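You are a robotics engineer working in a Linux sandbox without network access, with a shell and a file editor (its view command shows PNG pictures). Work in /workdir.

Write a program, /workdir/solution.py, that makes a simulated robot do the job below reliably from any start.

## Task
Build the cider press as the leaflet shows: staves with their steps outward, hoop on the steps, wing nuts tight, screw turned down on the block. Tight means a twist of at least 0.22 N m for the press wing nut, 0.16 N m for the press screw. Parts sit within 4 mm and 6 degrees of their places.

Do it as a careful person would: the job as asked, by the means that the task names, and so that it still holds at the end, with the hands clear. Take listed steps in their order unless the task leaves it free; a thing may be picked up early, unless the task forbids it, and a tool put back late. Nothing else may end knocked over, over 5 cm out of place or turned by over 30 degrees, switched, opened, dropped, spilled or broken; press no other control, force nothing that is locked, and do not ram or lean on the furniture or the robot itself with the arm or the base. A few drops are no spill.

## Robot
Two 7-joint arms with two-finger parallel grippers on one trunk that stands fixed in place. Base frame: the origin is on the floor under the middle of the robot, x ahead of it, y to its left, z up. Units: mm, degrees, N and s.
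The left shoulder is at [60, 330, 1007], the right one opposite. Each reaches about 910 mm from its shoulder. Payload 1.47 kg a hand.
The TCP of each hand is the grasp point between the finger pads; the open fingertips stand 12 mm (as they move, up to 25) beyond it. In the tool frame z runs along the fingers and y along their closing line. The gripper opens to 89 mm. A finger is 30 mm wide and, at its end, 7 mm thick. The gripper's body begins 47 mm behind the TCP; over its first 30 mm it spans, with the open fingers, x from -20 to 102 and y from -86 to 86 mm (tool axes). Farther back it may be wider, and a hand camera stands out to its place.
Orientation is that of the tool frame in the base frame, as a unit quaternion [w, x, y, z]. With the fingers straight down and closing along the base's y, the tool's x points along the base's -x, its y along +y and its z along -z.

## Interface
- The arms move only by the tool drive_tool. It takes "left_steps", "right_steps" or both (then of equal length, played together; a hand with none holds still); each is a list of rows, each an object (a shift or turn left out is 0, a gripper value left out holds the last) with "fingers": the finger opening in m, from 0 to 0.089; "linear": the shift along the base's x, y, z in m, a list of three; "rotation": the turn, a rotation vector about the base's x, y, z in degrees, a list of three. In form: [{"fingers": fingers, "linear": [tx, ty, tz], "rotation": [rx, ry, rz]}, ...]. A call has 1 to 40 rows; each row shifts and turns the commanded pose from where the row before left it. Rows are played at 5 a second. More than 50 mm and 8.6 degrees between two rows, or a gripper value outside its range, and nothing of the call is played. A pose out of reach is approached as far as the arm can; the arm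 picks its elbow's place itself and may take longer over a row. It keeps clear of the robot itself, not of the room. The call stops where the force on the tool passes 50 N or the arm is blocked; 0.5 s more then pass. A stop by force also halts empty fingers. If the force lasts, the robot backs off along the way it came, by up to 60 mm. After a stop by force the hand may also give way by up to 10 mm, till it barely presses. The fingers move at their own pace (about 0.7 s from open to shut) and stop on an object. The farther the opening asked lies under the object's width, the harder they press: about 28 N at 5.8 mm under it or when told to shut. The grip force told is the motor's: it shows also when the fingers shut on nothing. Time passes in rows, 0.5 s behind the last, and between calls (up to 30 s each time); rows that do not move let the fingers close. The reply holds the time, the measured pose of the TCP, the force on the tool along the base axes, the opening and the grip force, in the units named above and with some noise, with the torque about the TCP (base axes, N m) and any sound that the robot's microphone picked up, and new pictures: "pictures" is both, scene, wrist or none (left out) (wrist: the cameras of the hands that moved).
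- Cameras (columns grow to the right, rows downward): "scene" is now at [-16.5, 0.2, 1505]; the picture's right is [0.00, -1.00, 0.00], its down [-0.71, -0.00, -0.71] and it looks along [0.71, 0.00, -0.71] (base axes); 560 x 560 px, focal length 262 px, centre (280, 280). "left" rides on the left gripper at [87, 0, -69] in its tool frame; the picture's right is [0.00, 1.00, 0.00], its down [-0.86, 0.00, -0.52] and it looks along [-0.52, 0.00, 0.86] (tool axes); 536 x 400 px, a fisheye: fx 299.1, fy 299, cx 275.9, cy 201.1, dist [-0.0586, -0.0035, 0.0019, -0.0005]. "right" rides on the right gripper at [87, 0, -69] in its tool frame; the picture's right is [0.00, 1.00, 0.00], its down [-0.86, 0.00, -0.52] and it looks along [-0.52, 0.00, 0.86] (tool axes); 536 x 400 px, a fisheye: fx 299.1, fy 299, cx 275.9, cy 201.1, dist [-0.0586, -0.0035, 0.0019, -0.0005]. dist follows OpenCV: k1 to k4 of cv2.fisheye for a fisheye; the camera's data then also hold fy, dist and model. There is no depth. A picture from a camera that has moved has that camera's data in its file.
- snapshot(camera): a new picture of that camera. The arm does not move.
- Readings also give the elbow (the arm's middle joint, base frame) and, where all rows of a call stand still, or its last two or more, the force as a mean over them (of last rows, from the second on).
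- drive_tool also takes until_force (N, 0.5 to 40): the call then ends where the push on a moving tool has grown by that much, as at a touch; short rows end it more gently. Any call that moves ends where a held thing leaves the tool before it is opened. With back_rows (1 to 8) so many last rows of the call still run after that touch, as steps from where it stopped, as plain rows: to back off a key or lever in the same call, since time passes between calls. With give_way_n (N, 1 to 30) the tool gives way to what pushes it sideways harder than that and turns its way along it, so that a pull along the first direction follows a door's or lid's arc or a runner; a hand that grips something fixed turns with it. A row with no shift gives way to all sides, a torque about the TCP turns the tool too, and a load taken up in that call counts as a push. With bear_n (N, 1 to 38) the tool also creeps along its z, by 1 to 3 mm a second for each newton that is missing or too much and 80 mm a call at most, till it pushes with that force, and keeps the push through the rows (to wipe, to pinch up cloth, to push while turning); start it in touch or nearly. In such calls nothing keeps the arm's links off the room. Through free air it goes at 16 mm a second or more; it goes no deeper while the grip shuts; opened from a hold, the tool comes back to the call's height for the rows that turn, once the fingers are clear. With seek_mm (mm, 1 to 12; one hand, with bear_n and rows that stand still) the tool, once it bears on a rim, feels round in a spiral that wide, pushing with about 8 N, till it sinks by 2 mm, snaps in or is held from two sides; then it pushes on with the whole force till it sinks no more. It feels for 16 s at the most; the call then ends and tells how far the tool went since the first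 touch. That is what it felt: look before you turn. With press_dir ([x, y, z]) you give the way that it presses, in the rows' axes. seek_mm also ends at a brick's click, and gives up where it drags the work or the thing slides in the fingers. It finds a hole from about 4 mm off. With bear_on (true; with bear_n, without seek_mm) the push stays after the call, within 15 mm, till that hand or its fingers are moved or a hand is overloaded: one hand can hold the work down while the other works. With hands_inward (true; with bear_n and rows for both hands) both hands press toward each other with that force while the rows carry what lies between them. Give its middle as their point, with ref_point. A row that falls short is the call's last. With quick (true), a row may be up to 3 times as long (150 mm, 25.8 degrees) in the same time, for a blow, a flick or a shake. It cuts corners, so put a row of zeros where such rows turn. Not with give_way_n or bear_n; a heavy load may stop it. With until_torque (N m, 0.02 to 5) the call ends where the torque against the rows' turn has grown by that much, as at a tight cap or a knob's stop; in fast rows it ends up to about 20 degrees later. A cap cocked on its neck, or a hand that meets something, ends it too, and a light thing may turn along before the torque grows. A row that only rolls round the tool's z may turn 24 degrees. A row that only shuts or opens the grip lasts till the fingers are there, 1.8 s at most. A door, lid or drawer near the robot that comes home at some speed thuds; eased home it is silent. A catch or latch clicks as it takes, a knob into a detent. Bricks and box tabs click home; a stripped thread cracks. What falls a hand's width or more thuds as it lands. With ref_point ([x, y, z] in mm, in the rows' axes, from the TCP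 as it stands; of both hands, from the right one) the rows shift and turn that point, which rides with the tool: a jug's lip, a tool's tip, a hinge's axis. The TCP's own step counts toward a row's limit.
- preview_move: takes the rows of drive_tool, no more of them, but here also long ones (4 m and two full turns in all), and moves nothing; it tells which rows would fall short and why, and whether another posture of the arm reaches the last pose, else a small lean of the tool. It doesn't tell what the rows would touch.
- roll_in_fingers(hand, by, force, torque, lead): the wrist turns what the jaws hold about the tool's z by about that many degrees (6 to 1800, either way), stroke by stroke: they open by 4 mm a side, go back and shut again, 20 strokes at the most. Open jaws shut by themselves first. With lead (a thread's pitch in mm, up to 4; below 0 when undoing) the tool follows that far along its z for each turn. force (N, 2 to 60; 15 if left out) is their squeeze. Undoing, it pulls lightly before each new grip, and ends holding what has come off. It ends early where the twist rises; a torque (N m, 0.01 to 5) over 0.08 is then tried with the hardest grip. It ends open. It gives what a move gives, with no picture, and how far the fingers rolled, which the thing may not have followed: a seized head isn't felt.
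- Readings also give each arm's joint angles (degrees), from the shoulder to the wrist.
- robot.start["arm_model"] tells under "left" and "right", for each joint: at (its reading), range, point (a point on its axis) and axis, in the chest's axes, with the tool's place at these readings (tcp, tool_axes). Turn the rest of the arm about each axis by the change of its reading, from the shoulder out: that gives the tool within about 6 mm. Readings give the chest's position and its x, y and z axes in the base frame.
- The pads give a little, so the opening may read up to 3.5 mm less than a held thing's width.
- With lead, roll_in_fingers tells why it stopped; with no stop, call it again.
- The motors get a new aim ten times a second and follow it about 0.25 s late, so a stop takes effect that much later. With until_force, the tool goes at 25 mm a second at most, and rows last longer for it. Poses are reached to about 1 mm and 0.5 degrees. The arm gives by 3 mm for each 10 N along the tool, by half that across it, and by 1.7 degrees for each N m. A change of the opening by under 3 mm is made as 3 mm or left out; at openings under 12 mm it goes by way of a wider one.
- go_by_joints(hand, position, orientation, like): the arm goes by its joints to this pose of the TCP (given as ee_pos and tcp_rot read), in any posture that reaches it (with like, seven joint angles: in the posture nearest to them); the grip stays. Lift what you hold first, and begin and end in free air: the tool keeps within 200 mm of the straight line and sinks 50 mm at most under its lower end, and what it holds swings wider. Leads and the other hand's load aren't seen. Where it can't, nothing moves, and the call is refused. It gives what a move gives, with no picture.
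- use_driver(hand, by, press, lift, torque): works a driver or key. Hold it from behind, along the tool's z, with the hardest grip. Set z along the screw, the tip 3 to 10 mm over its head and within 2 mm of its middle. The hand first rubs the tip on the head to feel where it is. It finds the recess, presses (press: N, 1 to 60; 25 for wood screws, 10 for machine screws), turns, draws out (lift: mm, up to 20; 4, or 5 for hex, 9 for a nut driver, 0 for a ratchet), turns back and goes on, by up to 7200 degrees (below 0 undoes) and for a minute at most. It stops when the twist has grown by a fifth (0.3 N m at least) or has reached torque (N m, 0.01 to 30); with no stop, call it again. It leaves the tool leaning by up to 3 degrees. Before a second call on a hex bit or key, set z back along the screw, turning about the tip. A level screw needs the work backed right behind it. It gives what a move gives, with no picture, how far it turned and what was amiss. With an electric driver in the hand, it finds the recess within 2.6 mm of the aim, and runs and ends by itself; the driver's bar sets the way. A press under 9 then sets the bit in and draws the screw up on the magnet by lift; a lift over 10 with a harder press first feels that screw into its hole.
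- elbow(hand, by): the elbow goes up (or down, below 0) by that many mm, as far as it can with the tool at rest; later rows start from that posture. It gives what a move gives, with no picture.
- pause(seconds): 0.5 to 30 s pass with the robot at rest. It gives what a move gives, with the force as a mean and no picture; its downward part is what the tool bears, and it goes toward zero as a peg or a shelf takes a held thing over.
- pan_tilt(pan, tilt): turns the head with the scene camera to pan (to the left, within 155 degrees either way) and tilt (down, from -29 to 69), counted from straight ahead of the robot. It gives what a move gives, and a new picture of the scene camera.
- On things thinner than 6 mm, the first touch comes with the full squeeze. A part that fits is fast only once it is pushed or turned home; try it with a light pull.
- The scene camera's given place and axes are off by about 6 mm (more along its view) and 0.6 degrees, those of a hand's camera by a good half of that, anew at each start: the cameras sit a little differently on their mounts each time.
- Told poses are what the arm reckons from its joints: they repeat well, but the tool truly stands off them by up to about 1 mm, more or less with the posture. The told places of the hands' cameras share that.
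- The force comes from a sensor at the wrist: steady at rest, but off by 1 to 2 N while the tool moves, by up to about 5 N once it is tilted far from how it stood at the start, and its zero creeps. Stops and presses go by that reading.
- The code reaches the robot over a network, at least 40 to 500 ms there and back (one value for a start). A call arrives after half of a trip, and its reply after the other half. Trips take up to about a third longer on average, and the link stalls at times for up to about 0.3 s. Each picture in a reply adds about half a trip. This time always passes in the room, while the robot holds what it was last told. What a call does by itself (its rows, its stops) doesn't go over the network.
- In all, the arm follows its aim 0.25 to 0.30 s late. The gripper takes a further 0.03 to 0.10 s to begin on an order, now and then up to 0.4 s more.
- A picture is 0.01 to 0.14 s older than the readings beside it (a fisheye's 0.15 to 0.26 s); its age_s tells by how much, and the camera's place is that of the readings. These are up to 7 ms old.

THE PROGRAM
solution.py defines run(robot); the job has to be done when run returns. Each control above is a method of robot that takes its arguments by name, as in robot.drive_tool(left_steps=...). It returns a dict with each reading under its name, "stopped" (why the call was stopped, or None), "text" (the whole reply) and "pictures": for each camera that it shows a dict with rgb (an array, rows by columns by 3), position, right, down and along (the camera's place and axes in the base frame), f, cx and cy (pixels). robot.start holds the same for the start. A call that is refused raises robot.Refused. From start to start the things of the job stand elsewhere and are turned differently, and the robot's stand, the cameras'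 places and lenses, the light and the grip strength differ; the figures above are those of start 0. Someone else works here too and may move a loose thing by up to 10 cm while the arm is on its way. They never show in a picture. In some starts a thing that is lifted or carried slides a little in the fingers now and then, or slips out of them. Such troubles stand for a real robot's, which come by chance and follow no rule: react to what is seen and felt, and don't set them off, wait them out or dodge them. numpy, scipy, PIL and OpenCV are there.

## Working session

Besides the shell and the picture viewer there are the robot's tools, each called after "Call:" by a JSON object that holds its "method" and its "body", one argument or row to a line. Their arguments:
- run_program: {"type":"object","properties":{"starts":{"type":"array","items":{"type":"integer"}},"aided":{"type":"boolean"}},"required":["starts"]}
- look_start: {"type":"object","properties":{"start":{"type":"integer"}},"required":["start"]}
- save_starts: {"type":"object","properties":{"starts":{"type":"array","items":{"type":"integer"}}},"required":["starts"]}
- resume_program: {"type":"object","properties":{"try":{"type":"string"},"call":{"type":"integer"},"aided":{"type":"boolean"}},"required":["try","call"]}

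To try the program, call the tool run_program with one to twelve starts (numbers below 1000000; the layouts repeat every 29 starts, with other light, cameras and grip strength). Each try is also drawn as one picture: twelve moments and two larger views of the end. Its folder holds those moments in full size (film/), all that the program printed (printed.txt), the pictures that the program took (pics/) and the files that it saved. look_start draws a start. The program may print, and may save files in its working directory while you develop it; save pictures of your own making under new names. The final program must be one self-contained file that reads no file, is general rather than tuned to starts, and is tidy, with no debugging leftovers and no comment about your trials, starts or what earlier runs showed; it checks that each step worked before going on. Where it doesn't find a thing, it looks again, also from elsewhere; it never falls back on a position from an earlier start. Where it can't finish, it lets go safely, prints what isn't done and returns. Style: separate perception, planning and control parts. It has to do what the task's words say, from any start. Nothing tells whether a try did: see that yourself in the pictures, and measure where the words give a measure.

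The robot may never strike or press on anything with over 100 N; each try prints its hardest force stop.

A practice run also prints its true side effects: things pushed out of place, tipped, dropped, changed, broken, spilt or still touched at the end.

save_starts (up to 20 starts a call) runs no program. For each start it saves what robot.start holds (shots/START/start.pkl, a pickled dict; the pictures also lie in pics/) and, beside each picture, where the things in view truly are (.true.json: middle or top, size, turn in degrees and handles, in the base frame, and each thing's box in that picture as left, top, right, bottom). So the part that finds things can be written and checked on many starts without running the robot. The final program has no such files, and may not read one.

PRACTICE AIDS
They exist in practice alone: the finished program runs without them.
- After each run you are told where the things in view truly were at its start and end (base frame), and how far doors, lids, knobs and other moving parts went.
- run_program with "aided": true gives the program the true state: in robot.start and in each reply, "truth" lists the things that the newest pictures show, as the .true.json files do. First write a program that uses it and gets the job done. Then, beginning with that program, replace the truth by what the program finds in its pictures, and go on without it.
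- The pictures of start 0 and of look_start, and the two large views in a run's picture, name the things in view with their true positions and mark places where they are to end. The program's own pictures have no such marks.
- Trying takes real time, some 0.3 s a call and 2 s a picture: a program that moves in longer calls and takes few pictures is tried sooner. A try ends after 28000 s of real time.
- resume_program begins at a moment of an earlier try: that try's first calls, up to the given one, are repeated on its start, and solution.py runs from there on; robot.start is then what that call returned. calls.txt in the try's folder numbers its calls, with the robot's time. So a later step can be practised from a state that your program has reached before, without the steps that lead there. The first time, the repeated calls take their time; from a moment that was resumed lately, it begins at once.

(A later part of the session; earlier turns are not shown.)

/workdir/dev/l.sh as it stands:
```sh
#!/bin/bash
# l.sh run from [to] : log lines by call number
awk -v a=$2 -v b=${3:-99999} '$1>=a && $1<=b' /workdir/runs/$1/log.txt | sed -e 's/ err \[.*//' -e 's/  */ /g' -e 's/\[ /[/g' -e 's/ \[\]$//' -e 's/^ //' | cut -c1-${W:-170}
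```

```bash
cd /workdir && cat src/j_handler.py src/l_job.py
```

```text
# ======================================================================================
# Control: taking parts and setting them down
# ======================================================================================

# Spreads of a held part's pose along the tool's axes: as it was taken, after a slide, and after a swing.
IN_HAND, SLID, SWUNG = (1.2, 0.4, 1.2, 0.4, 1, 0.4), (2.5, 0.5, 2.5, 0.7, 2.5, 0.7), (4, 1, 4, 2, 9, 2)


def hole_search(pitch, ahead):
    """Sideways offsets at which to try a hole, nearest first; a part is least sure along the fingers' width."""
    spots = [pitch * (i * toward(0) + j * toward(60)) for i in range(-6, 7) for j in range(-6, 7)]
    return carry(spin(z=ahead), sorted(spots, key=lambda spot: round(np.hypot(spot[0] / 1.3, spot[1]), 2)))


class Handler:
    def __init__(self, rig):
        self.rig, self.bench = rig, rig.bench

    def see(self, picture, group, guess, spreads):
        """A group of things in a picture, sought ever wider round a guess; None if it isn't there."""
        shape, blockers = joined(group), self.bench.blockers(*group)
        sightings = []
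        for spread in spreads:
            sightings.append(Sighting([picture], shape, guess, spread, blockers))
            if sightings[-1].support > 0.6 and sightings[-1].quality > SURE:
                break
        seen = max(sightings, key=lambda seen: seen.quality)
        return seen if seen.quality > SURE else None

    def check_load(self, arm, steps):
        """Updates how the load sits in the fingers; gives the picture from where the hand then stands.

        Two pictures, one of the steps apart, tell the load's edges from those behind it. A part
        that is seen end on shows too few edges to tell a slide; that is left to the touch.
        """
        def sight(slide, spread):
            guess, play = moved(picture.tool @ arm.taken, -slide * UP), KINDS[arm.load.shape].play
            return Sighting([picture.steadied(first)], arm.load.shape, guess, np.maximum(spread, (0, 0, 0, play, 0, play)),
                            self.bench.blockers(arm.load), picture.tool @ shift(z=fingertip(arm.opening) - 8))

        first, body = arm.look(), arm.body()
        arm.slide(max((moved(arm.pose, step) for step in steps),
                      key=lambda pose: self.bench.room(body, pose, [arm.load], 8) - min(9, strain(arm.side, pose))), 6)
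        picture = arm.look()
        seen = sight(0, IN_HAND)
        if seen.count > 90 and seen.support < 0.8:
            other = max([sight(slide, SLID) for slide in range(0, 33, 8)] + [sight(slide, SWUNG) for slide in (0, 10)],
                        key=lambda other: other.support)
            if other.support > max(0.68, seen.support + 0.12):
                seen, arm.taken = other, inverse(picture.tool) @ other.pose
        clear = seen.count > 90 and seen.support > (0.6 if seen.count > 135 else 0.75)
        arm.held = inverse(picture.tool) @ seen.pose if clear else arm.taken
        arm.load.pose = picture.tool @ arm.held
        return picture

    def offset(self, picture):
        """How far the press seems shifted from this posture of the arm, whose reckoning is not exact."""
        press = self.bench.press
        seen = Sighting([picture], PRESS, press.pose, (0.8, 0.8, 0.4, 0.02, 0.02, 0.02), self.bench.blockers(press))
        return seen.pose @ inverse(press.pose) if seen.support > 0.3 else np.eye(4)

    def can_make(self, move):
        """Whether the robot agrees that the arm reaches all the stops of a move."""
        arm = self.rig.arms[move.side]
        self.rig.park(but=arm)
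        if isinstance(move, Push):
            stops = [withdrawn(move.start, APPROACH), move.start, move.end]
        else:
            stops = [] if arm.load else [withdrawn(move.thing.pose @ move.grip.pose, rise) for rise in (APPROACH, 0)]
            stops += [moved(move.seat.pose @ move.grip.pose, rise * UP) for rise in (move.seat.entry + HOVER, move.drop)]
        return arm.reaches(waypoints([arm.state] + [state_of(move.side, stop) for stop in stops]))

    def make(self, move):
        if isinstance(move, Push):
            return self.push(move)
        try:
            self.take(move)
            self.set_down(move)
        except Trouble:
            move.thing.mishaps[move.side, move.grip] += 1
            raise

    def push(self, push):
        arm = self.rig.arms[push.side]
        push.thing.mishaps[push.side, push] += 1
        self.rig.go(arm, withdrawn(push.start, APPROACH), 0)
        if arm.feel(push.start):
            arm.feel(push.end, 9)
            relocate([push.thing], moved(push.thing.pose, 0.7 * (arm.pose - push.start)[:3, 3]))
            arm.slide(blend(arm.pose, push.start, 0.1))

    # ---- taking

    def aim_at(self, arm, move):
        """Corrects a thing's pose by a look from just over it."""
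        thing, picture, group = move.thing, arm.look(), self.bench.group(move.thing)
        seen = self.see(picture, group, group[0].pose, ((1.5, 1.5, 0.5, 0.1, 0.1, 1), (5, 5, 0.5, 0.1, 0.1, 6)))
        if seen is None or seen.support < 0.4:
            raise Trouble(f'the {move.kind.name} is no longer where it was')
        before = group[0].pose
        relocate(group, seen.pose)
        if thing.holder:
            pose = (self.see(picture, [thing], thing.pose, ((0.4, 0.4, 0.2, 0.15, 0.15, 1),)) or thing).pose
            relocate(group, level_with(seen.pose, before))
            thing.pose = pose

    def take(self, move):
        arm, thing, grip = self.rig.arms[move.side], move.thing, move.grip
        self.rig.go(arm, withdrawn(thing.pose @ grip.pose, APPROACH), grip.opening)
        self.aim_at(arm, move)
        tool = thing.pose @ grip.pose
        arm.slide(withdrawn(tool, APPROACH - 5))
        if not arm.feel(tool) and np.linalg.norm(arm.pose[:3, 3] - tool[:3, 3]) > 2:
            raise Trouble(f'the fingers met something over the {move.kind.name}')
        if lowest_tip(tool, grip.width) < self.bench.height + 3:
            arm.feel(moved(arm.pose, -6 * UP), 2.5, 1)
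            arm.slide(moved(arm.pose, (fingertip(grip.width) - fingertip(grip.opening) + 0.6) * UP))
        arm.set_fingers(0)
        if not max(-3.5, 1.5 - grip.width) < arm.opening - grip.width < 2.5:
            arm.set_fingers(grip.opening)
            raise Trouble(f'the fingers missed the {move.kind.name}')
        # The jaws centre and square the part; the rest of the hand's error stays in the grip.
        error = inverse(arm.pose) @ tool
        pitch = turn_between(np.eye(4), error)[1]
        arm.held = arm.taken = shift(error[0, 3], 0, error[2, 3]) @ spin(y=pitch) @ inverse(grip.pose)
        arm.load, arm.grip, thing.holder = thing, grip, None
        self.lift(arm)

    def lift(self, arm):
        """Draws the load straight up till it is free of what it stood in, and checks how it hangs."""
        thing = arm.load
        rise = next((rise for rise in range(30, 140, 6)
                     if self.bench.room(thing.shape, moved(thing.pose, (rise - SLIDE) * UP), [thing], 9, 4.0) > 8), 30)
        if stretch(arm.side, moved(arm.pose, rise * UP)) > FULL_STRETCH + 4:
            rise = 30
        if not arm.feel(moved(arm.pose, (rise - 10) * UP), 15, 5):
            raise Trouble(f'the {KINDS[thing.shape].name} is stuck')
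        self.check_load(arm, [10 * UP])

    # ---- setting down

    def height(self, arm, place):
        """How far the load is over a place."""
        return (arm.pose @ arm.held)[2, 3] - place[2, 3]

    def line_up(self, arm, seat):
        """Brings the load square over a seat, by the camera; gives the seat's pose as seen from there."""
        picture = self.check_load(arm, carry(spin(z=heading(arm.pose)), [[x, y, 2] for x in (-9, 9) for y in (-4, 4)]))
        place = seat.pose
        if seat.holder:
            place = (self.see(picture, [seat.holder], seat.holder.pose, [(1, 1, 0.3, 0.02, 0.02, 0.02)]) or seat.holder).pose
            place = place @ inverse(seat.holder.pose) @ seat.pose
        elif seat.entry:
            place = self.offset(picture) @ seat.pose
        goal = moved(place, (seat.entry + HOVER - 2) * UP) @ inverse(arm.held)
        arm.slide(level_with(goal, arm.pose) if goal[2, 3] < arm.pose[2, 3] else goal, 6)
        arm.slide(goal, 4)
        return place

    def enter(self, arm, move, place, tries):
        """Feels for the hole round the place where it was seen; tells whether the load went in."""
        entry, rim = move.seat.entry, -np.inf
        bottom = moved(place, (max(entry - 10, move.drop) - 0.5) * UP) @ inverse(arm.held)
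        for count, aside in enumerate(hole_search(move.kind.pitch, heading(arm.pose))[:tries]):
            goal = moved(bottom, aside)
            if count:
                over = moved(arm.pose, 4 * UP)
                arm.follow([moved(arm.pose, 2 * UP), over] + [level_with(goal, over)] * 2)
            arm.feel(goal, 3.5, 2)
            if self.height(arm, place) < max(entry - 4.3, rim - min(entry - 2, 14)):
                return True
            rim = max(rim, min(self.height(arm, place), entry + SLIDE))
        return False

    def lower(self, arm, move, place, idle_force):
        """Lowers the load to where it is let go, giving way to what rubs on it."""
        beyond = 0 if move.drop else 1.5 if move.seat.entry else 8
        for _ in range(5):
            left = self.height(arm, place) - move.drop
            if left < 0.8 or arm.feel(moved(arm.pose, -(left + beyond) * UP), 5 if move.seat.entry else 3.5, 3):
                return
            if self.height(arm, place) - move.drop < 2 or not move.seat.entry:
                return
            arm.rest()
            aside = (arm.read('contact_force') - idle_force) * (1, 1, 0) * 0.15
            arm.slide(moved(arm.pose, np.clip(aside, -1, 1) + 0.8 * UP))

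    def let_go(self, arm):
        """Opens the fingers as far as there is room, and draws the hand up."""
        thing, arm.load = arm.load, None
        openings = np.linspace(arm.grip.opening, arm.grip.width + 5, 4)
        arm.set_fingers(next((opening for opening in openings
                              if self.bench.fine_room(whole_hand(round(opening)), arm.pose, [thing]) > 2), openings[-1]))
        arm.slide(arm.raised(APPROACH), 6)

    def set_down(self, move):
        arm, thing, seat = self.rig.arms[move.side], move.thing, move.seat
        self.rig.go(arm, moved(seat.pose, (seat.entry + HOVER) * UP) @ inverse(arm.held))
        for tries in (9, 40):
            place = self.line_up(arm, seat)
            arm.rest()
            idle_force = arm.read('contact_force')
            if not seat.entry or self.enter(arm, move, place, tries):
                break
            arm.slide(moved(arm.pose, max(6, seat.entry + HOVER - self.height(arm, place)) * UP), 6)
        else:
            raise Trouble(f'the {move.kind.name} does not go in')
        self.lower(arm, move, place, idle_force)
        self.let_go(arm)
        spreads = ((1, 1, 1, 0.7, 0.7, 1), (2, 2, 6, 3, 3, 3)) if seat.entry else ((1.5, 1.5, 0.4, 0.1, 0.1, 2), STANDING)
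        picture = arm.look()
        sightings = [self.see(picture, [thing], guess, spreads) for guess in (place, thing.pose)[:1 + bool(move.drop)]]
        seen = max((seen for seen in sightings if seen and seen.pose[2, 3] > place[2, 3] - 2.8),
                   key=lambda seen: seen.quality, default=None)
        if seen is None:
            raise Trouble(f'the {move.kind.name} is not where it was set down')
        thing.pose, thing.holder = seat.pose @ inverse(place) @ seen.pose, seat.holder

    def put_away(self, arm):
        """Sets the load down on a free spot."""
        self.lift(arm)
        grip = Grip(inverse(arm.held), arm.grip.width, arm.grip.opening)
        moves = Mover(self.bench, KINDS[arm.load.shape]).put_downs(arm.side, arm.load, grip)
        moves = list(itertools.islice(filter(self.can_make, moves), 2))
        if not moves:
            raise Trouble(f'there is no place to put the {KINDS[arm.load.shape].name} down')
        self.set_down(moves[self.rig.dice.integers(len(moves))])

    def abandon(self, arm):
        """Lowers the load till it rests on whatever is under it, and lets go."""
        arm.feel(moved(arm.pose, (self.bench.height - carry(arm.load.pose, arm.load.shape.skin())[:, 2].min() - 3) * UP))
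        self.let_go(arm)


# ======================================================================================
# Control: the job
# ======================================================================================

MOST_TRIES = 14     # moves and looks round that may go by without a step getting done


class Step:
    def __init__(self, shape, place):
        self.shape, self.place, self.kind = shape, place, KINDS[shape]
        self.seats = [Seat(place @ spin(z=turn), self.kind.entry) for turn in self.kind.turns]
        self.thing, self.tight = None, False

    @property
    def done(self):
        return self.thing is not None and (self.tight or self.shape not in THREADS)

    def seated(self, pose):
        """The exact pose of a part that is seen in this step's place, or None if it is not there."""
        off = inverse(self.place) @ pose
        turn, sunk = heading(off), 0.0
        if self.shape in THREADS:
            sunk = np.clip(off[2, 3], -THREADS[self.shape].run, 2)
        elif self.shape.period > ROUND:
            turn -= wrap(turn, self.shape.period)
        exact = shift(z=sunk) @ spin(z=turn)
        apart = np.linalg.norm(carry(off, self.shape.middle) - carry(exact, self.shape.middle))
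        return self.place @ exact if apart < 3.2 and np.linalg.norm(turn_between(exact, off)) < 5 else None

    def update(self, bench):
        """Notes whether the part has left its place, or one has come to it."""
        if self.thing and not self.thing.fitted:
            self.thing, self.tight = None, False
        for thing in bench.loose(self.shape):
            pose = None if self.thing else self.seated(thing.pose)
            if pose is not None:
                self.thing, thing.pose, thing.fitted = thing, pose, True


class Job:
    def __init__(self, robot):
        self.rig = Rig(robot)
        self.lookout = Lookout(self.rig)
        self.handler, self.steps = None, []

    def begin(self, scatter):
        self.lookout.survey(scatter)
        self.handler = Handler(self.rig)
        self.steps = [Step(shape, self.rig.bench.press.pose @ place) for shape, place in LEAFLET_STEPS]

    def choose(self, step):
        """The best move toward a step; what has fallen onto the press comes first."""
        def seats_for(things):
            others = [thing for thing in bench.things if thing in things or thing not in strays]
            free = bench.apart(carry(step.place, step.shape.skin()), others, 2) > 1
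            return step.seats if free and things[0].shape is step.shape else []

        bench, strays = self.rig.bench, self.rig.bench.strays()
        parts = [thing for thing in bench.loose(step.shape) if thing not in strays]
        for things in [[thing] for thing in strays] + ([parts] if parts and seats_for(parts) else []):
            for move in Mover(bench, KINDS[things[0].shape]).plans(things, seats_for(things)):
                if self.handler.can_make(move):
                    return move
        raise Trouble(f'no {step.kind.name} can be brought to its place')

    def advance(self, step):
        if step.thing:
            step.tight = Fork(self.rig, step.thing, step.place).screw_home()
            return
        move = self.choose(step)
        self.handler.make(move)
        step.update(self.rig.bench)
        if isinstance(move, Push):
            raise Trouble(f'the {move.kind.name} had to be pushed out into the open')
        if move.seat in step.seats and not step.thing:
            move.thing.mishaps[move.side, move.grip] += 1
            raise Trouble(f'the {step.kind.name} does not sit in its place')

    def free_hands(self):
        for arm in self.rig.arms.values():
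            if arm.load:
                self.handler.put_away(arm)
            elif not arm.is_home and arm.pose[2, 3] < arm.home[2, 3] - 40:
                arm.feel(arm.raised(APPROACH), 15)

    def review(self, scatter):
        self.free_hands()
        self.lookout.review(scatter)
        for step in self.steps:
            step.update(self.rig.bench)

    def note(self, trouble):
        print(f'setback: {trouble}')
        for arm in self.rig.arms.values():
            if arm.load and isinstance(trouble, Dropped):
                self.rig.bench.lose([arm.load])
                arm.load = None

    def work(self):
        """Does the steps in order. After a setback, when the staves stand and at the end it looks everything over."""
        unsure, tries, most_done = False, 0, 0
        while tries < MOST_TRIES:
            left = [step for step in self.steps if not step.done]
            try:
                if not self.steps:
                    self.begin(15 * tries)
                elif unsure:
                    self.review(15 * min(tries, 4))
                    unsure = False
                elif left:
                    self.advance(left[0])
                    unsure = left[0].done and (len(left) == 1 or left[1].shape is HOOP)
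                else:
                    return
            except Trouble as trouble:
                self.note(trouble)
                unsure = bool(self.steps)
            done = sum(step.done for step in self.steps)
            tries, most_done = (0, done) if done > most_done else (tries + 1, most_done)

    def finish(self):
        """Leaves the hands empty and clear, and tells what is not done."""
        for last in (False, False, True) if self.steps else ():
            try:
                for arm in self.rig.arms.values():
                    if arm.load:
                        self.handler.abandon(arm) if last else self.handler.put_away(arm)
                self.rig.park()
            except Trouble as trouble:
                self.note(trouble)
        left = [step.kind.name for step in self.steps if not step.done] if self.steps else ['everything']
        print('not done: ' + ', '.join(left) if left else 'the press is built')


def run(robot):
    job = Job(robot)
    try:
        job.work()
    finally:
        job.finish()
```

```bash
cd /workdir && cat src/h_control.py src/i_lookout.py src/k_fork.py
```

```text
# ======================================================================================
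# Control: the arms
# ======================================================================================

HOME_JOINTS = [0, -10, 0, 90, 0, 100, 0]
SLIDE = 12.0        # so far a load may have slid down in the fingers unseen


class Dropped(Trouble):
    """The held thing left the fingers."""


class NoWay(Trouble):
    """There is no free way to a pose."""


class Arm:
    def __init__(self, robot, side):
        self.robot, self.side = robot, side
        self.sign = 1 if side == 'left' else -1
        self.home = shift(480, 400 * self.sign, 1100) @ aimed(0, 20)
        self.mount, self.camera_places = Mount(), []
        self.load = self.grip = None        # the thing in the fingers, and how it was taken
        self.held = self.taken = None       # its pose in the tool frame: as last seen, and as last known for sure
        self.note(robot.start)

    def note(self, reply):
        self.reply = reply
        w, x, y, z = self.read('tcp_rot')
        self.pose = shift(*self.read('ee_pos'))
        self.pose[:3, :3] = Rotation.from_quat([x, y, z, w]).as_matrix()
        if self.load:
            self.load.pose = self.pose @ self.held

    def call(self, control, **arguments):
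        try:
            return getattr(self.robot, control)(**arguments)
        except self.robot.Refused as refusal:
            raise Trouble(f'the robot refused {control}: {refusal}') from refusal

    def read(self, name):
        return np.array(self.reply[f'{self.side}_{name}'], float)

    @property
    def opening(self):
        return float(self.read('grip_width'))

    @property
    def state(self):
        return state_of(self.side, self.pose, self.sign * self.read('joint angles')[6])

    @property
    def is_home(self):
        return np.linalg.norm(self.pose[:3, 3] - self.home[:3, 3]) < 10

    def body(self):
        """The hand with its load and the room for that to slide, in the tool frame."""
        hand = whole_hand(round(self.opening))
        if not self.load:
            return hand
        slid = moved(self.held, -SLIDE * self.pose[2, :3])
        return Shape(*hand.pieces, *self.load.shape.placed(self.held), *self.load.shape.placed(slid))

    def rows(self, poses):
        poses = [self.pose, *poses]
        return [{'linear': ((b[:3, 3] - a[:3, 3]) / 1000).tolist(), 'rotation': turn_between(a, b).tolist()}
                for a, b in zip(poses, poses[1:])]

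    def play(self, rows, look=False, **options):
        """Plays rows, and tells whether they ran to their end."""
        for k in range(0, len(rows), 40):
            wish = {'pictures': 'wrist'} if look and k + 40 >= len(rows) else {}
            self.note(self.call('drive_tool', **{f'{self.side}_steps': rows[k:k + 40]}, **wish, **options))
            if self.load and ('left the tool' in (self.reply['stopped'] or '') or self.opening < min(self.grip.width / 3, 2)):
                raise Dropped(f'the {KINDS[self.load.shape].name} slipped out of the fingers')
            if self.reply['stopped']:
                return False
        return True

    def reaches(self, poses):
        try:
            return 'every row is in reach' in self.call('preview_move', **{f'{self.side}_steps': self.rows(poses)})
        except Trouble:
            return False

    def follow(self, poses):
        """Moves through free air."""
        if not self.play(self.rows(poses)):
            raise Trouble(f'the {self.side} arm was held up on its way')
        if np.linalg.norm(self.pose[:3, 3] - poses[-1][:3, 3]) > 6 or np.linalg.norm(turn_between(self.pose, poses[-1])) > 3:
            raise Trouble(f'the {self.side} arm fell short')

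    def line(self, goal, step):
        count = int(max(np.linalg.norm(goal[:3, 3] - self.pose[:3, 3]) / step,
                        np.linalg.norm(turn_between(self.pose, goal)) / min(step / 2, 8))) + 1
        return [blend(self.pose, goal, (k + 1) / count) for k in range(count)]

    def slide(self, goal, step=12.0):
        """A short, straight move."""
        self.follow(self.line(goal, step))

    def feel(self, goal, force=5.0, step=4.0):
        """A slow, straight move that ends at a touch; tells whether the way was free."""
        return self.play(self.rows(self.line(goal, step)), until_force=force)

    def raised(self, most):
        """The pose drawn up by so much, or by less where the arm cannot stretch that far."""
        poses = [withdrawn(self.pose, rise) if not self.load else moved(self.pose, rise * UP) for rise in np.linspace(most, most / 2, 4)]
        return next((pose for pose in poses if stretch(self.side, pose) < FULL_STRETCH), poses[-1])

    def set_fingers(self, opening):
        self.play([{'fingers': min(opening, FULL_OPENING) / 1000}])

    def rest(self):
        """Stands still for a moment, which gives steady readings of force and torque."""
        self.play([{}] * 2)

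    def go_home(self):
        """Takes up the home pose by the joints, which also gives the elbow its best place."""
        x, y, z, w = Rotation.from_matrix(self.home[:3, :3]).as_quat().tolist()
        self.note(self.call('go_by_joints', hand=self.side, position=self.home[:3, 3].tolist(),
                            orientation=[w, x, y, z], like=HOME_JOINTS))

    def look(self):
        """A picture by the hand's camera, taken at rest."""
        self.play([{}] * 2, look=True)
        picture = Picture(self.reply['pictures'][self.side], self.mount, self.opening)
        if self.mount.table is None:
            self.camera_places.append(inverse(self.pose) @ picture.told)
            places = np.array(self.camera_places)
            self.mount.told = shift(*places[:, :3, 3].mean(0))
            self.mount.told[:3, :3] = Rotation.from_matrix(places[:, :3, :3]).mean().as_matrix()
        self.pose = picture.tool
        return picture


class Rig:
    """Both arms and the bench that they share; one arm waits at home while the other works."""

    def __init__(self, robot):
        self.arms = {side: Arm(robot, side) for side in SHOULDERS}
        self.bench = None
        self.dice = np.random.default_rng(0)

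    def route(self, arm, goal):
        """Takes a hand and its load to a pose by a free way; a load keeps back from the table's edge."""
        for limit in ((WELL_IN, 0.7), (WELL_IN, 0), (560, 0), (480, 0)) if arm.load else ((520, 0), (450, 0), (400, 0)):
            router = Router(self.bench, arm.side, arm.body(), [arm.load], arm.state, state_of(arm.side, goal), *limit)
            way = router.way(self.dice)
            if way and arm.reaches(waypoints(way)):
                return arm.follow(router.poses(way))
        raise NoWay(f'the {arm.side} arm has no free way')

    def go(self, arm, goal, opening=None):
        self.park(but=arm)
        if opening is not None and abs(opening - arm.opening) > 2:
            arm.set_fingers(opening)
        self.route(arm, goal)

    def park(self, but=None):
        for arm in self.arms.values():
            if arm is not but and not arm.is_home:
                self.route(arm, arm.home)
                arm.go_home()


# ======================================================================================
# Control: looking round
# ======================================================================================

TABLE_HEIGHT = 740.0        # roughly; the pictures give it exactly
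SUPPLIES = [LEAFLET, FULL_RACK, FULL_RACK, HOOP, BLOCK, BEAM, COLLAR, COLLAR, NUT, NUT, FULL_STAND]

# Views of the left hand as (point, distance, direction, tilt); those of the right are their mirror images.
TABLE_VIEWS = [((640, 400, 0), 390, 10, 31), ((850, 330, 0), 390, 0, 42), ((590, 60, 0), 390, -30, 31)]
PRESS_VIEWS = [((0, -10, TRAY), 345, 15, 60), ((0, -10, TRAY), 340, -25, 45), ((0, -10, TRAY), 350, -60, 55)]


class Lookout:
    """Moves the hands' cameras about and keeps the bench up to date."""

    def __init__(self, rig):
        self.rig = rig

    def poses(self, arm, views, origin, scatter):
        """The tool's poses for a list of views; with a scatter they differ from time to time."""
        for point, distance, direction, tilt in views:
            x, y, turn = self.rig.dice.uniform(-1, 1, 3) * scatter
            yield view_of(origin + np.multiply(point, (1, arm.sign, 1)) + (x, y, 0), distance, arm.sign * direction + turn / 2, tilt)

    def sweep(self, views, origin, scatter):
        """Pictures from both hands, which stay high over a table of which nothing is known yet."""
        pictures = []
        for arm in self.rig.arms.values():
            for pose in self.poses(arm, views, origin, scatter):
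                arm.slide(pose, 45)
                pictures.append(arm.look())
            arm.slide(arm.home, 45)
        return pictures

    def survey(self, scatter):
        """Finds the press, calibrates the hands' cameras on it and finds the parts."""
        for arm in self.rig.arms.values():
            arm.go_home()
            arm.set_fingers(FULL_OPENING)
        pictures = self.sweep(TABLE_VIEWS, TABLE_HEIGHT * UP, scatter)
        learn_table_colour(pictures, TABLE_HEIGHT)
        press = find_press(pictures, TABLE_HEIGHT)
        if press is None:
            raise Trouble('the press was not found')
        pictures += self.sweep(PRESS_VIEWS, press[:3, 3], scatter)
        press = calibrate(pictures, press)
        if press is None:
            raise Trouble('the cameras could not be calibrated')
        bench = self.rig.bench = Bench(press, SUPPLIES)
        bench.take_stock(pictures, bench.lost)
        bench.palettes = learn_palettes(bench.charts(pictures))

    def visit(self, views):
        """Pictures from those of the (side, pose) views that can be reached."""
        pictures = []
        for side, pose in sorted(views, key=lambda view: self.rig.arms[view[0]].is_home):
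            arm = self.rig.arms[side]
            if self.rig.bench.room(whole_hand(round(FULL_OPENING)), pose) > 15 and strain(side, pose) < np.inf:
                with contextlib.suppress(NoWay):
                    self.rig.go(arm, pose, FULL_OPENING)
                    pictures.append(arm.look())
        if not pictures:
            raise Trouble('no view could be reached')
        return pictures

    def look_round(self, scatter):
        bench = self.rig.bench
        return self.visit([(side, pose) for side, arm in self.rig.arms.items()
                           for views, origin in ((TABLE_VIEWS, bench.height * UP), (PRESS_VIEWS, bench.press.pose[:3, 3]))
                           for pose in self.poses(arm, views, origin, scatter)])

    def seek(self, group, pictures, hunches):
        """Has a close look at the places where a lost part may lie, and tells whether it was found."""
        bench, shape = self.rig.bench, group[0].shape
        for hunch in hunches:
            middle, close = carry(hunch, shape.middle), []
            with contextlib.suppress(Trouble):
                close = self.visit(close_views(bench, middle, 170 + shape.size))
            wide = sorted(pictures, key=lambda picture: np.linalg.norm(picture.project(middle) - picture.centre))
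            seen = bench.pin_down(close + wide[:max(0, 4 - len(close))], shape, hunch)
            if seen:
                bench.restore(group, seen.pose)
                return True
        return False

    def review(self, scatter):
        """Looks the whole table over, follows what has moved and searches for what is lost."""
        bench, pictures = self.rig.bench, self.look_round(scatter)
        for thing in [thing for thing in bench.things[1:] if thing.shape not in KINDS]:
            bench.check(pictures, bench.group(thing))
        bench.take_stock(pictures, [group for group in bench.lost if group[0].shape not in KINDS])
        for thing in [thing for thing in bench.things if thing.shape in KINDS]:
            bench.check(pictures, [thing])
        for thing in bench.strays():
            bench.lose([thing])
        for group in [group for group in bench.lost if group[0].shape in KINDS]:
            if not (bench.on_press(group[0]) and self.seek(group, pictures, [group[0].pose])):
                self.seek(group, pictures, bench.hunches(pictures, group[0])[:3])


# ======================================================================================
# Control: turning nuts and the screw home
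# ======================================================================================

class Thread:
    """A part that is turned home with the two fingers as a fork round its wings or bar.

    run: how far it goes down from its seat; tight: the twist that the task asks for, N m.
    The fork's tips stand `level` over the part's underside, `gap` apart, and leave the part's way
    for the stroke back by opening to `wide` and rising by `hop`.
    """

    def __init__(self, pitch, run, tight, level, gap, wide, hop, tilt, ahead):
        self.pitch, self.run, self.tight = pitch, run, tight
        self.level, self.gap, self.wide, self.hop, self.tilt, self.ahead = level, gap, wide, hop, tilt, ahead


THREADS = {NUT: Thread(pitch=1.5, run=9, tight=0.22, level=9.5, gap=21, wide=52, hop=0, tilt=16, ahead=1),
           SCREW: Thread(pitch=2.5, run=11.5, tight=0.16, level=87, gap=29, wide=89, hop=18, tilt=26, ahead=4)}


class Fork:
    """Turns one part that sits at the start of its thread, half a turn at a stroke."""
    FIRST, LAST = -80.0, 100.0      # the roll of the hand at the ends of a stroke
    CLEAR = 38.0                    # so far up the fork is free of the part

    def __init__(self, rig, thing, place):
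        self.rig, self.thing, self.thread = rig, thing, THREADS[thing.shape]
        self.axis, self.end = place[:3, 3] * (1, 1, 0), place[2, 3] - self.thread.run
        self.arm = rig.arms['left' if self.axis[1] > rig.bench.press.pose[1, 3] + 50 else 'right']
        self.direction = bearing(self.arm.side, self.axis)

    @property
    def level(self):
        return self.thing.pose[2, 3]

    def pose(self, roll, rise=0.0):
        thread = self.thread
        point = self.axis + (max(self.level, self.end) + thread.level + rise) * UP + thread.ahead * toward(self.direction)
        return moved(aimed(self.direction, thread.tilt) @ spin(z=roll) @ shift(z=-fingertip(thread.gap)), point)

    @property
    def roll(self):
        return 10 + wrap(heading(inverse(self.pose(10)) @ self.arm.pose))

    def roll_to(self, stop, step, **options):
        """Rolls the hand, and tells whether it got there; a part that runs on ahead of the fork does not stop it."""
        for _ in range(8):
            count = int(abs(stop - self.roll) / step) + 1
            if self.arm.play([{'rotation': (self.arm.pose[:3, 2] * (stop - self.roll) / count).tolist()}] * count, **options):
                return True
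            if 'left the tool' not in self.arm.reply['stopped']:
                break
        return False

    def twist(self):
        """The torque on the tool about the thread."""
        self.arm.rest()
        lever = (self.arm.pose[:3, 3] - self.axis) / 1000
        return self.arm.read('wrist_torque')[2] + np.cross(lever, self.arm.read('contact_force'))[2]

    def sight(self):
        """Looks how the part is turned, and whether it is about as far down as the strokes should have brought it."""
        picture, thing = self.arm.look(), self.thing
        guesses = [shift(*self.axis[:2], level) @ spin(z=turn) for turn in range(0, 180, 20)
                   for level in np.linspace(self.end, self.end + self.thread.run, 3)]
        seen = max((Sighting([picture], thing.shape, guess, (0.5, 0.5, 1.5, 0.1, 0.1, 6), self.rig.bench.blockers(thing))
                    for guess in guesses), key=lambda seen: seen.quality)
        if seen.quality < SURE:
            raise Trouble(f'the {KINDS[thing.shape].name} is not on its thread')
        level = np.clip(max(self.level, self.end), seen.pose[2, 3] - 3, seen.pose[2, 3] + 3)
        thing.pose = shift(*self.axis[:2], level) @ spin(z=heading(seen.pose))

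    def stroke(self, idle):
        """Turns the part as far as the wrist goes; tells whether it ran freely."""
        start = self.roll
        for _ in range(3):
            free = self.roll_to(self.LAST, 7, until_torque=0.12)
            if free or self.twist() - idle > 0.07:
                break
        turn = self.roll - start
        self.thing.pose = self.thing.pose @ shift(z=-turn / 360 * self.thread.pitch) @ spin(z=-turn)
        return free

    def run_down(self):
        """Strokes till the part no longer runs freely; gives the twist reading of the idle hand."""
        arm, thread = self.arm, self.thread
        for _ in range(int(2 * thread.run / thread.pitch) + 8):
            arm.slide(self.pose(self.roll), 8)
            arm.set_fingers(thread.gap)
            idle = self.twist()
            if not self.stroke(idle):
                break
            self.release(thread.hop)
            self.roll_to(self.FIRST, 23)
        return idle

    def release(self, rise):
        self.arm.set_fingers(self.thread.wide)
        if rise:
            self.arm.slide(self.pose(self.roll, rise), 8)

    def tighten(self, idle):
        """Turns on in small steps to well over the twist asked for; gives the twist that was reached."""
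        most = loaded = self.twist()
        while self.thread.tight * 1.7 > loaded - idle > most - idle - 0.1 and self.roll < self.LAST + 35:
            if not self.roll_to(self.roll + 2, 3) or abs(self.arm.opening - self.thread.gap) > 12:
                break
            loaded = self.twist()
            most = max(most, loaded)
        self.roll_to(self.roll - 10, 3)
        return most - self.twist()

    def screw_home(self):
        """Tells whether the part ended tight and all the way down."""
        self.rig.go(self.arm, self.pose(10, self.CLEAR), self.thread.wide)
        self.sight()
        self.rig.go(self.arm, self.pose(10 + wrap(self.direction - heading(self.thing.pose) - 10, 180), self.CLEAR))
        twist = self.tighten(self.run_down())
        self.release(self.CLEAR)
        self.sight()
        return twist > 1.3 * self.thread.tight and self.level < self.end + 3
```

```bash
cd /workdir && W=230 dev/l.sh 023_start0 279 340; ls runs/023_start0 | head -50
```

```text
279 561 sight level 962.8 > 964.1 (end 964.1) heading 135
279 561 screw_home -> True
279 561 == step 18 NUT real 483
283 584 can_make -> True
283 584 take wing nut right [723.5 -255.2 752. ] lean0 to [710. -320. 740.2] e0 h8>-10 tilt0>-0 w37 drop0 st601/584 real 510
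287 593 see NUT 1 d [0.5 -0.4 -0.6 0. -0. 0.1] s0.66 a0.37 n192
289 596 > r [732.5 -254.3 770.4] F [-0.7, -0.4, -0.1] M [0.03, -0.12, 0.0] w 51.2
291 599 !! take Trouble('the fingers missed the wing nut')
291 599 !! TROUBLE Trouble('the fingers missed the wing nut')
291 599 == review real 519
292 602 > r [732.4 -254.5 814.7] F [-0.6, -0.5, -0.6] M [0.05, -0.13, -0.01] w 50.7
330 652 see LEAFLET 11 d [-2.2 -0.2 3.8 -0. 0.6 -0. ] s0.97 a0.99 n2625 at [1027.8 108.9 874.4] lean1
330 652 see RACK 11 d [0.2 0.2 0.1 -0. 0. 0.1] s0.85 a0.85 n853 at [620.2 -233.5 750.3] lean0
330 652 see RACK 11 d [0.5 -0. 0.5 -0. -0. -0.1] s0.83 a0.81 n735 at [611.5 262.8 750.7] lean0
330 652 see STAND 11 d [0.1 -0.1 0.1 -0. -0. 0. ] s0.80 a0.93 n572 at [885.9 -394.2 761.2] lean0
330 652 see BEAM 11 d [0.1 0.3 -0.7 -0. -0. 0.2] s0.93 a0.73 n3645 at [744.3 10.5 942.6] lean0
330 652 see HOOP 11 d [0.3 -0.1 -0.3 0. 0.1 -0.1] s0.65 a0.84 n2420 at [780.3 310.8 750.9] lean0
330 652 see STAVE 11 d [0. 0.7 -0.1 -0. -0.1 -0.2] s0.68 a0.94 n355 at [573.6 -207.6 806.1] lean0
330 652 see STAVE 11 d [0.1 0.6 -0.3 0. -0. 0.2] s0.73 a0.74 n241 at [574.4 -259.7 805.9] lean0
330 652 see STAVE 11 d [0. 0.6 -0.3 0. -0.1 0.6] s0.68 a0.95 n528 at [619.6 -207.2 805.8] lean0
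330 652 see STAVE 11 d [-0.2 -0.4 -0.6 -0.1 0. 0.7] s0.69 a0.84 n415 at [620.1 -260. 805.5] lean0
330 652 see STAVE 11 d [-0.1 0.2 -0.5 0. -0.1 -0.5] s0.70 a0.95 n672 at [665.5 -207. 805.6] lean0
330 652 see STAVE 11 d [-0.2 -0.5 -1. -0. 0. 0.4] s0.69 a0.84 n552 at [666.1 -259.6 805.2] lean0
330 652 see STAVE 11 d [0.4 -1.1 -0.3 -0. 0. 0.1] s0.82 a0.79 n203 at [564.6 286.1 805.8] lean0
330 652 see STAVE 11 d [0.8 -1.6 -0.1 0. 0. -0.3] s0.80 a0.95 n277 at [566.9 233.6 806.1] lean0
330 652 see STAVE 11 d [0.2 -0.8 -0.3 -0. -0. -0.5] s0.65 a0.84 n316 at [610.3 288.1 805.9] lean0
330 652 see STAVE 11 d [0.5 -1. -0.3 -0. -0.1 -0.1] s0.68 a0.91 n323 at [612.5 235.9 805.9] lean0
330 652 see STAVE 11 d [0.1 -0.1 -0.8 0. -0. -0.6] s0.70 a0.88 n472 at [656.2 290.4 805.4] lean0
330 652 see STAVE 11 d [0.2 -0.1 -0.6 0. -0.1 0.1] s0.73 a0.92 n529 at [658.1 238.4 805.6] lean0
330 652 see BLOCK 11 d [0.6 0.6 -0.3 0.1 0.6 -0.1] s0.76 a0.93 n2117 at [745.4 10.7 844.9] lean1
330 652 see SCREW 11 d [-0.2 -0.2 0.2 0. -0. -0.2] s0.79 a0.67 n358 at [885.5 -394.3 801.9] lean0
330 652 see NUT 11 d [0.9 0.7 -1.5 0. 0. 0.8] s0.55 a0.39 n775 at [745.2 132.9 974.4] lean0
330 652 see NUT 11 d [0.6 0.7 0.1 0. 0. -0.9] s0.56 a0.39 n644 at [724.5 -255. 751.5] lean0
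330 652 see COLLAR 11 d [-0.1 -0.1 -0.7 0. 0. -0. ] s0.91 a0.73 n405 at [744.1 -111.9 959.5] lean0
330 652 see COLLAR 11 d [0.8 -0.4 -0.7 0. 0. -0. ] s0.74 a0.54 n301 at [745. 131.8 959.5] lean0
330 652 reviewed; lost
330 652 == step 18 NUT real 559
334 679 can_make -> True
334 679 take wing nut right [723.9 -255.7 751.4] lean0 to [710. -320. 740.2] e0 h-32>-50 tilt-0>-0 w37 drop0 st599/581 real 582
338 686 see NUT 1 d [0.9 -0.6 -0.2 -0. -0. -0.1] s0.34 a0.38 n189
338 686 see NUT 1 d [1. -0.7 -0.1 0. -0. 7.1] s0.34 a0.39 n185
338 686 !! take Trouble('the wing nut is no longer where it was')
338 686 !! TROUBLE Trouble('the wing nut is no longer where it was')
338 686 == review real 587
339 690 > r [731.9 -260.7 859.9] F [-0.6, -0.2, -0.5] M [0.02, -0.12, 0.01] w 50.7
calls.txt
film
film.png
log.txt
pics
printed.txt
solution.py
state0032.pkl
state0057.pkl
state0088.pkl
state0116.pkl
state0146.pkl
state0175.pkl
state0279.pkl
state0291.pkl
state0330.pkl
state0338.pkl
state0376.pkl
state0384.pkl
state0422.pkl
state0430.pkl
```

```bash
cd /workdir && sed -n 286,294p runs/023_start0/calls.txt | cut -c1-400; ls runs/023_start0/pics | head -100 | tr '\n' ' '; cat dev/dbg.py
```

```text
286 591.7 s drive_tool
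287 592.7 s drive_tool
288 593.7 s drive_tool
289 596.5 s drive_tool
290 597.8 s drive_tool
291 598.8 s drive_tool
292 601.9 s drive_tool
293 602.9 s drive_tool
294 604.4 s preview_move
000_left.json 000_left.png 000_right.json 000_right.png 000_scene.json 000_scene.png 007_left.json 007_left.png 010_left.json 010_left.png 012_left.json 012_left.png 016_right.json 016_right.png 019_right.json 019_right.png 021_right.json 021_right.png 025_left.json 025_left.png 028_left.json 028_left.png 031_left.json 031_left.png 035_right.json 035_right.png 037_right.json 037_right.png 040_right.json 040_right.png 047_right.json 047_right.png 054_right.json 054_right.png 056_right.json 056_right.png 060_right.json 060_right.png 063_right.json 063_right.png 073_right.json 073_right.png 083_left.json 083_left.png 091_left.json 091_left.png 093_left.json 093_left.png 099_left.json 099_left.png 101_left.json 101_left.png 110_left.json 110_left.png 118_left.json 118_left.png 125_left.json 125_left.png 128_left.json 128_left.png 131_left.json 131_left.png 133_left.json 133_left.png 142_left.json 142_left.png 151_right.json 151_right.png 159_right.json 159_right.png 161_right.json 161_right.png 165_right.json 165_right.png 167_right.json 167_right.png 175_right.json 175_right.png 184_left.json 184_left.png 189_left.json 189_left.png 192_left.json 192_left.png 195_left.json 195_left.png 197_left.json 197_left.png 207_left.json 207_left.png 211_left.json 211_left.png 318_left.json 318_left.png 327_right.json 327_right.png 336_right.json 336_right.png 340_right.json 340_right.png 

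# ---------------- development wrapper ----------------
import pickle, time, traceback, base64, zlib
np.set_printoptions(suppress=True, precision=1, linewidth=200)
NAMES = {v: k for k, v in list(globals().items()) if isinstance(v, Shape)}
LOG = open('log.txt', 'w'); T0 = time.time(); ST = {'n': 0, 't': 0, 'pic': 0, 'k': 0}
def log(*a): print('%4d %5.0f' % (ST['n'], ST['t']), *a, file=LOG, flush=True)
class Proxy:
    def __init__(s, r): s.r = r; s.start = r.start; s.Refused = r.Refused
    def __getattr__(s, name):
        f = getattr(s.r, name)
        def g(**k):
            ST['n'] += 1; out = f(**k); ST['t'] = out.get('time', ST['t']); ST['truth'] = out.get('truth') or ST.get('truth'); ST.setdefault('alltruth', []).append(out.get('truth')) if out.get('truth') else 0
            extra = [l for l in out['text'].split('\n') if not l.startswith(('left_', 'right_', 'time', 'chest', 'head', 'every row', 'truth', 'left joints', 'right joints'))]
            if name == 'drive_tool' and (extra or 'until_force' in k or ST.get('fork')):
                h = 'left' if 'left_steps' in k else 'right'
                log('    >', h[0], np.array(out[h + '_ee_pos']), 'F', out[h + '_contact_force'], 'M', out[h + '_wrist_torque'], 'w', out[h + '_grip_width'], [e[:12] + e[28:75] if e.startswith('stopped') else e[:120] for e in extra])
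            elif extra: log('    >', name, [e[:200] for e in extra])
            return out
        return g
def six(P, Q): return np.r_[P[:3, 3] - Q[:3, 3], turn_between(Q, P)]
def overlay(picture, shape, pose, blockers, name):
    o = Outline(picture, shape, pose, picture.hand() + blockers); L = inverse(picture.pose) @ pose
    im = cv2.resize(picture.raw[:, :, ::-1], None, fx=2, fy=2, interpolation=cv2.INTER_CUBIC)
    if len(o.points) > 3:
        o.match(L, 2); good = (np.abs(o.misses(L)) < .9) & (o.strength > .3)
        for p, g in zip(o.project(L)[0], good): cv2.circle(im, tuple(int(v) for v in np.rint(((p + .5) * 2 - .5) * 8)), 7, (255, 255, 0) if g else (255, 0, 255), -1, cv2.LINE_AA, 3)
    cv2.imwrite(name + '.jpg', im)
_pi = Picture.__init__
def pi(s, data, *a):
    _pi(s, data, *a); s.raw = np.asarray(data['rgb']); s.data = data; s.n = ST['n']
Picture.__init__ = pi
_sd = Picture.steadied
def sd(s, o):
    p = _sd(s, o); p.other = o.data; return p
Picture.steadied = sd
def truth_of(arm):
    ts = ST.get('truth') or []; ts = ts['things'] if isinstance(ts, dict) else ts; m = arm.load.middle
    t = min(ts, key=lambda t: np.linalg.norm(m - t.get('centre', [0, 0, 0])), default=None)
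    return ('est-true', m - t['centre'], 'tilt %.1f/%s' % (lean(arm.load.pose), t.get('tilt'))) if t and 'centre' in t and np.linalg.norm(m - t['centre']) < 40 else ()
_si = Sighting.__init__
def si(s, pictures, shape, guess, spread, blockers, axes=None):
    _si(s, pictures, shape, guess, spread, blockers, axes); d = six(s.pose, guess); A = np.eye(3) if axes is None else axes[:3, :3]; d = np.r_[d[:3] @ A, d[3:] @ A]
    if ST.get("quiet"): return
    if True: log('   see', NAMES.get(shape, '?'), len(pictures), 'd', d, 's%.2f a%.2f n%d' % (s.support, s.agreement, s.count), *(('at', carry(s.pose, shape.middle), 'lean%.0f' % lean(s.pose)) if len(pictures) > 1 else ()))
    if len(pictures) == 1 and not OPT.get('lean'):
        p = pictures[0]; ST['k'] += 1; name = 'o%04d_%s_%d' % (p.n, NAMES.get(shape, 'x'), ST['k'])
        if shape is PRESS and s.support > .5: return
        overlay(p, shape, s.pose, blockers, name)
        pickle.dump(dict(data=p.data, other=getattr(p, 'other', None), pieces=None if shape in NAMES else [(type(q).__name__, vars(q)) for q in shape.pieces], opening=p.opening, mount=vars(p.mount), shape=NAMES.get(shape), guess=guess, spread=spread, blockers=[(NAMES.get(a), b) for a, b in blockers], axes=axes, pose=s.pose), open(name + '.pkl', 'wb'))
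Sighting.__init__ = si
def wrapm(cls, name, before=None, after=None):
    f = getattr(cls, name)
    def g(s, *a, **k):
        if before: log(name, *before(s, *a))
        try: out = f(s, *a, **k)
        except Trouble as e: log('!!', name, repr(e)); raise
        if after: log(' ' + name, '->', *after(s, out, *a))
        return out
    setattr(cls, name, g)
def desc(m):
    a, z = m.thing.pose @ m.grip.pose, m.seat.pose @ m.grip.pose
    return (m.kind.name, m.side, m.thing.middle, 'lean%.0f' % lean(m.thing.pose), 'to', m.seat.pose[:3, 3], 'e%d h%.0f>%.0f tilt%.0f>%.0f w%d drop%.0f st%.0f/%.0f' % (m.seat.entry, state_of(m.side, a)[3], state_of(m.side, z)[3], np.degrees(np.arcsin(a[2, 0])), np.degrees(np.arcsin(z[2, 0])), m.grip.width, m.drop, stretch(m.side, a), stretch(m.side, moved(z, (m.seat.entry + HOVER) * UP))), 'real %.0f' % (time.time() - T0))
wrapm(Handler, 'take', lambda s, m: desc(m), lambda s, o, m: ('w', s.rig.arms[m.side].opening, 'q', s.rig.arms[m.side].read('joint angles').round()))
wrapm(Handler, 'check_load', None, lambda s, o, arm, *a: ('held', (inverse(arm.grip.pose) - arm.held)[:3, 3], *truth_of(arm)))
wrapm(Handler, 'enter', None, lambda s, o, arm, m, seat, *a: (o, 'h%.1f' % s.height(arm, seat)))
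wrapm(Handler, 'lower', None, lambda s, o, arm, m, seat, *a: ('h%.1f' % s.height(arm, seat),))
wrapm(Handler, 'set_down', None, lambda s, o, m: (six(m.thing.pose, m.seat.pose),))
wrapm(Handler, 'put_away', lambda s, *a: ())
wrapm(Handler, 'can_make', None, lambda s, o, m: (o,) if o or isinstance(m, Push) else (o, *desc(m)))
wrapm(Handler, 'push', lambda s, p: (p.side, p.thing.middle, state_of(p.side, p.start).round(), state_of(p.side, p.end).round()))
wrapm(Fork, 'screw_home', None, lambda s, o, *a: (o,))
_ti = Fork.tighten
def ti(s, idle):
    ST['fork'] = 1; log('   idle %.2f roll %.0f' % (idle, s.roll))
    try: return _ti(s, idle)
    finally: ST['fork'] = 0
Fork.tighten = ti
wrapm(Fork, 'tighten', None, lambda s, o, *a: ('%.3f' % o,))
_sg = Fork.sight
def sg(s):
    ST['quiet'] = 1
    before = s.level
    try: _sg(s)
    finally: ST['quiet'] = 0
    log(' sight level %.1f > %.1f (end %.1f) heading %.0f' % (before, s.level, s.end, heading(s.thing.pose)))
Fork.sight = sg
wrapm(Bench, 'lose', lambda s, g: (NAMES[g[0].shape], g[0].middle))
wrapm(Bench, 'restore', lambda s, g, p: (NAMES[g[0].shape], carry(p, g[0].shape.middle), 'lean%.0f' % lean(p)))
def pack(b): return dict(things=[(NAMES[t.shape], t.pose, t.fitted, b.things.index(t.holder) if t.holder else None) for t in b.things], lost=[[(NAMES[t.shape], t.pose) for t in g] for g in b.lost], palettes={NAMES.get(k): np.float16(v * 100) for k, v in b.palettes.items()})
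def dump(name, **d): open(name, 'wb').write(zlib.compress(pickle.dumps(d)))
def keep(name):
    f = getattr(Bench, name)
    def g(b, pictures, what, *a):
        shape = getattr(what, 'shape', what); t = time.time(); ST['k'] += 1; base = 'r%04d_%s_%s_%d' % (ST['n'], name, NAMES[shape], ST['k'])
        dump(base + '.pkl', bench=pack(b), shape=NAMES[shape], args=a or (what.pose,), truth=ST.get('alltruth'), pics=[dict(data=p.data, opening=p.opening, mount=vars(p.mount)) for p in pictures])
        ST['quiet'] = 1; out = f(b, pictures, what, *a); ST['quiet'] = 0; log(' ' + name, NAMES[shape], [carry(p, shape.middle).round() for p in out[:4]] if name == 'hunches' else out and (carry(out.pose, shape.middle), 'lean%.0f s%.2f q%.2f' % (lean(out.pose), out.support, out.quality)), '%.0fs' % (time.time() - t))
        if name == 'pin_down' and out:
            for k, p in enumerate(pictures): overlay(p, shape, out.pose, b.blockers(), base + '_%d' % k)
        return out
    setattr(Bench, name, g)
keep('hunches'); keep('pin_down')
def save(job): dump('state%04d.pkl' % ST['n'], n=ST['n'], bench=pack(job.rig.bench), tight=[s.tight for s in job.steps], mounts={h: vars(a.mount) for h, a in job.rig.arms.items()})
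_adv = Job.advance
def adv(s, step):
    k = ST['step'] = OPT.get('only', range(20))[s.steps.index(step)]; save(s); log('== step', k, NAMES[step.shape], 'real %.0f' % (time.time() - T0))
    if k >= OPT.get('last', 99): raise SystemExit
    return _adv(s, step)
Job.advance = adv
_rev = Job.review
def rev(s, *a):
    if not any(x.load for x in s.rig.arms.values()): save(s)
    log('== review', 'real %.0f' % (time.time() - T0)); ST['alltruth'] = []; _rev(s, *a); log(' reviewed; lost', [NAMES[g[0].shape] for g in s.rig.bench.lost])
Job.review = rev
_note = Job.note
def note(s, t): log('!! TROUBLE', repr(t)); ST.setdefault('notes', []).append('%s:%s' % (ST.get('step'), str(t)[4:34])); _note(s, t)
Job.note = note
_print = print
def print(*a, **k):
    if 'file' in k or not str(a[0]).startswith('setback'): _print(*a, **k)
if 'only' in OPT: LEAFLET_STEPS = [LEAFLET_STEPS[k] for k in OPT['only']]
MOST_TRIES = OPT.get('tries', MOST_TRIES)
_fol = Arm.follow
def fol(s, poses):
    k = OPT.get('drop', {}).get(ST.get('step'))
    if k is not None and s.load and np.linalg.norm(poses[-1][:2, 3] - s.pose[:2, 3]) > 60:
        del OPT['drop'][ST['step']]; rows = s.rows(poses); k = min(k, len(rows) - 4); rows = rows[:k + 3]; rows[k]['fingers'] = (s.grip.width + 9) / 1000
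        s.play(rows[-40:]); log('   injected drop'); raise Dropped('the injected drop')
    if s.load and len(poses) > 5: log('   carry', *[(p @ s.held)[:3, 3].round() for p in poses[::max(1, len(poses) // 5)]])
    return _fol(s, poses)
Arm.follow = fol
def unpack(d):
    G = globals(); b = Bench(d['things'][0][1], [])
    for n, p, f, h in d['things'][1:]: t = Thing(G[n], p); t.fitted = f; b.things.append(t)
    for t, (n, p, f, h) in zip(b.things, d['things']): t.holder = h and b.things[h]
    for g in d['lost']:
        ts = [Thing(G[n], p) for n, p in g]; b.lost.append(ts)
        for t in ts[1:]: t.holder = ts[0]
    b.palettes = {k and G[k]: np.float64(v) / 100 for k, v in d['palettes'].items()}
    return b
_run = run
def run(robot):
    if 'state' in OPT:
        st = pickle.loads(zlib.decompress(base64.b64decode(OPT['state']))); ST['n'] = st['n']
        def survey(lk, scatter):
            lk.rig.bench = unpack(st['bench'])
            for h, a in lk.rig.arms.items(): vars(a.mount).update(st['mounts'][h])
        Lookout.survey = survey; _beg = Job.begin
        def beg(job, *a):
            _beg(job, *a); b = job.rig.bench
            for t in b.things: t.fitted = False
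            for s_, t in zip(job.steps, st['tight']): s_.update(b); s_.tight = t
            if b.lost or OPT.get('review'): raise Trouble('the resumed state')
        Job.begin = beg
    try: _run(Proxy(robot))
    except SystemExit: print('stopped')
    except Exception as e: traceback.print_exc(file=LOG); print('step', ST.get('step'), repr(e)[:200])
    print(ST.get('notes', [])[:12]); log('real %.0f' % (time.time() - T0)); LOG.close()
```

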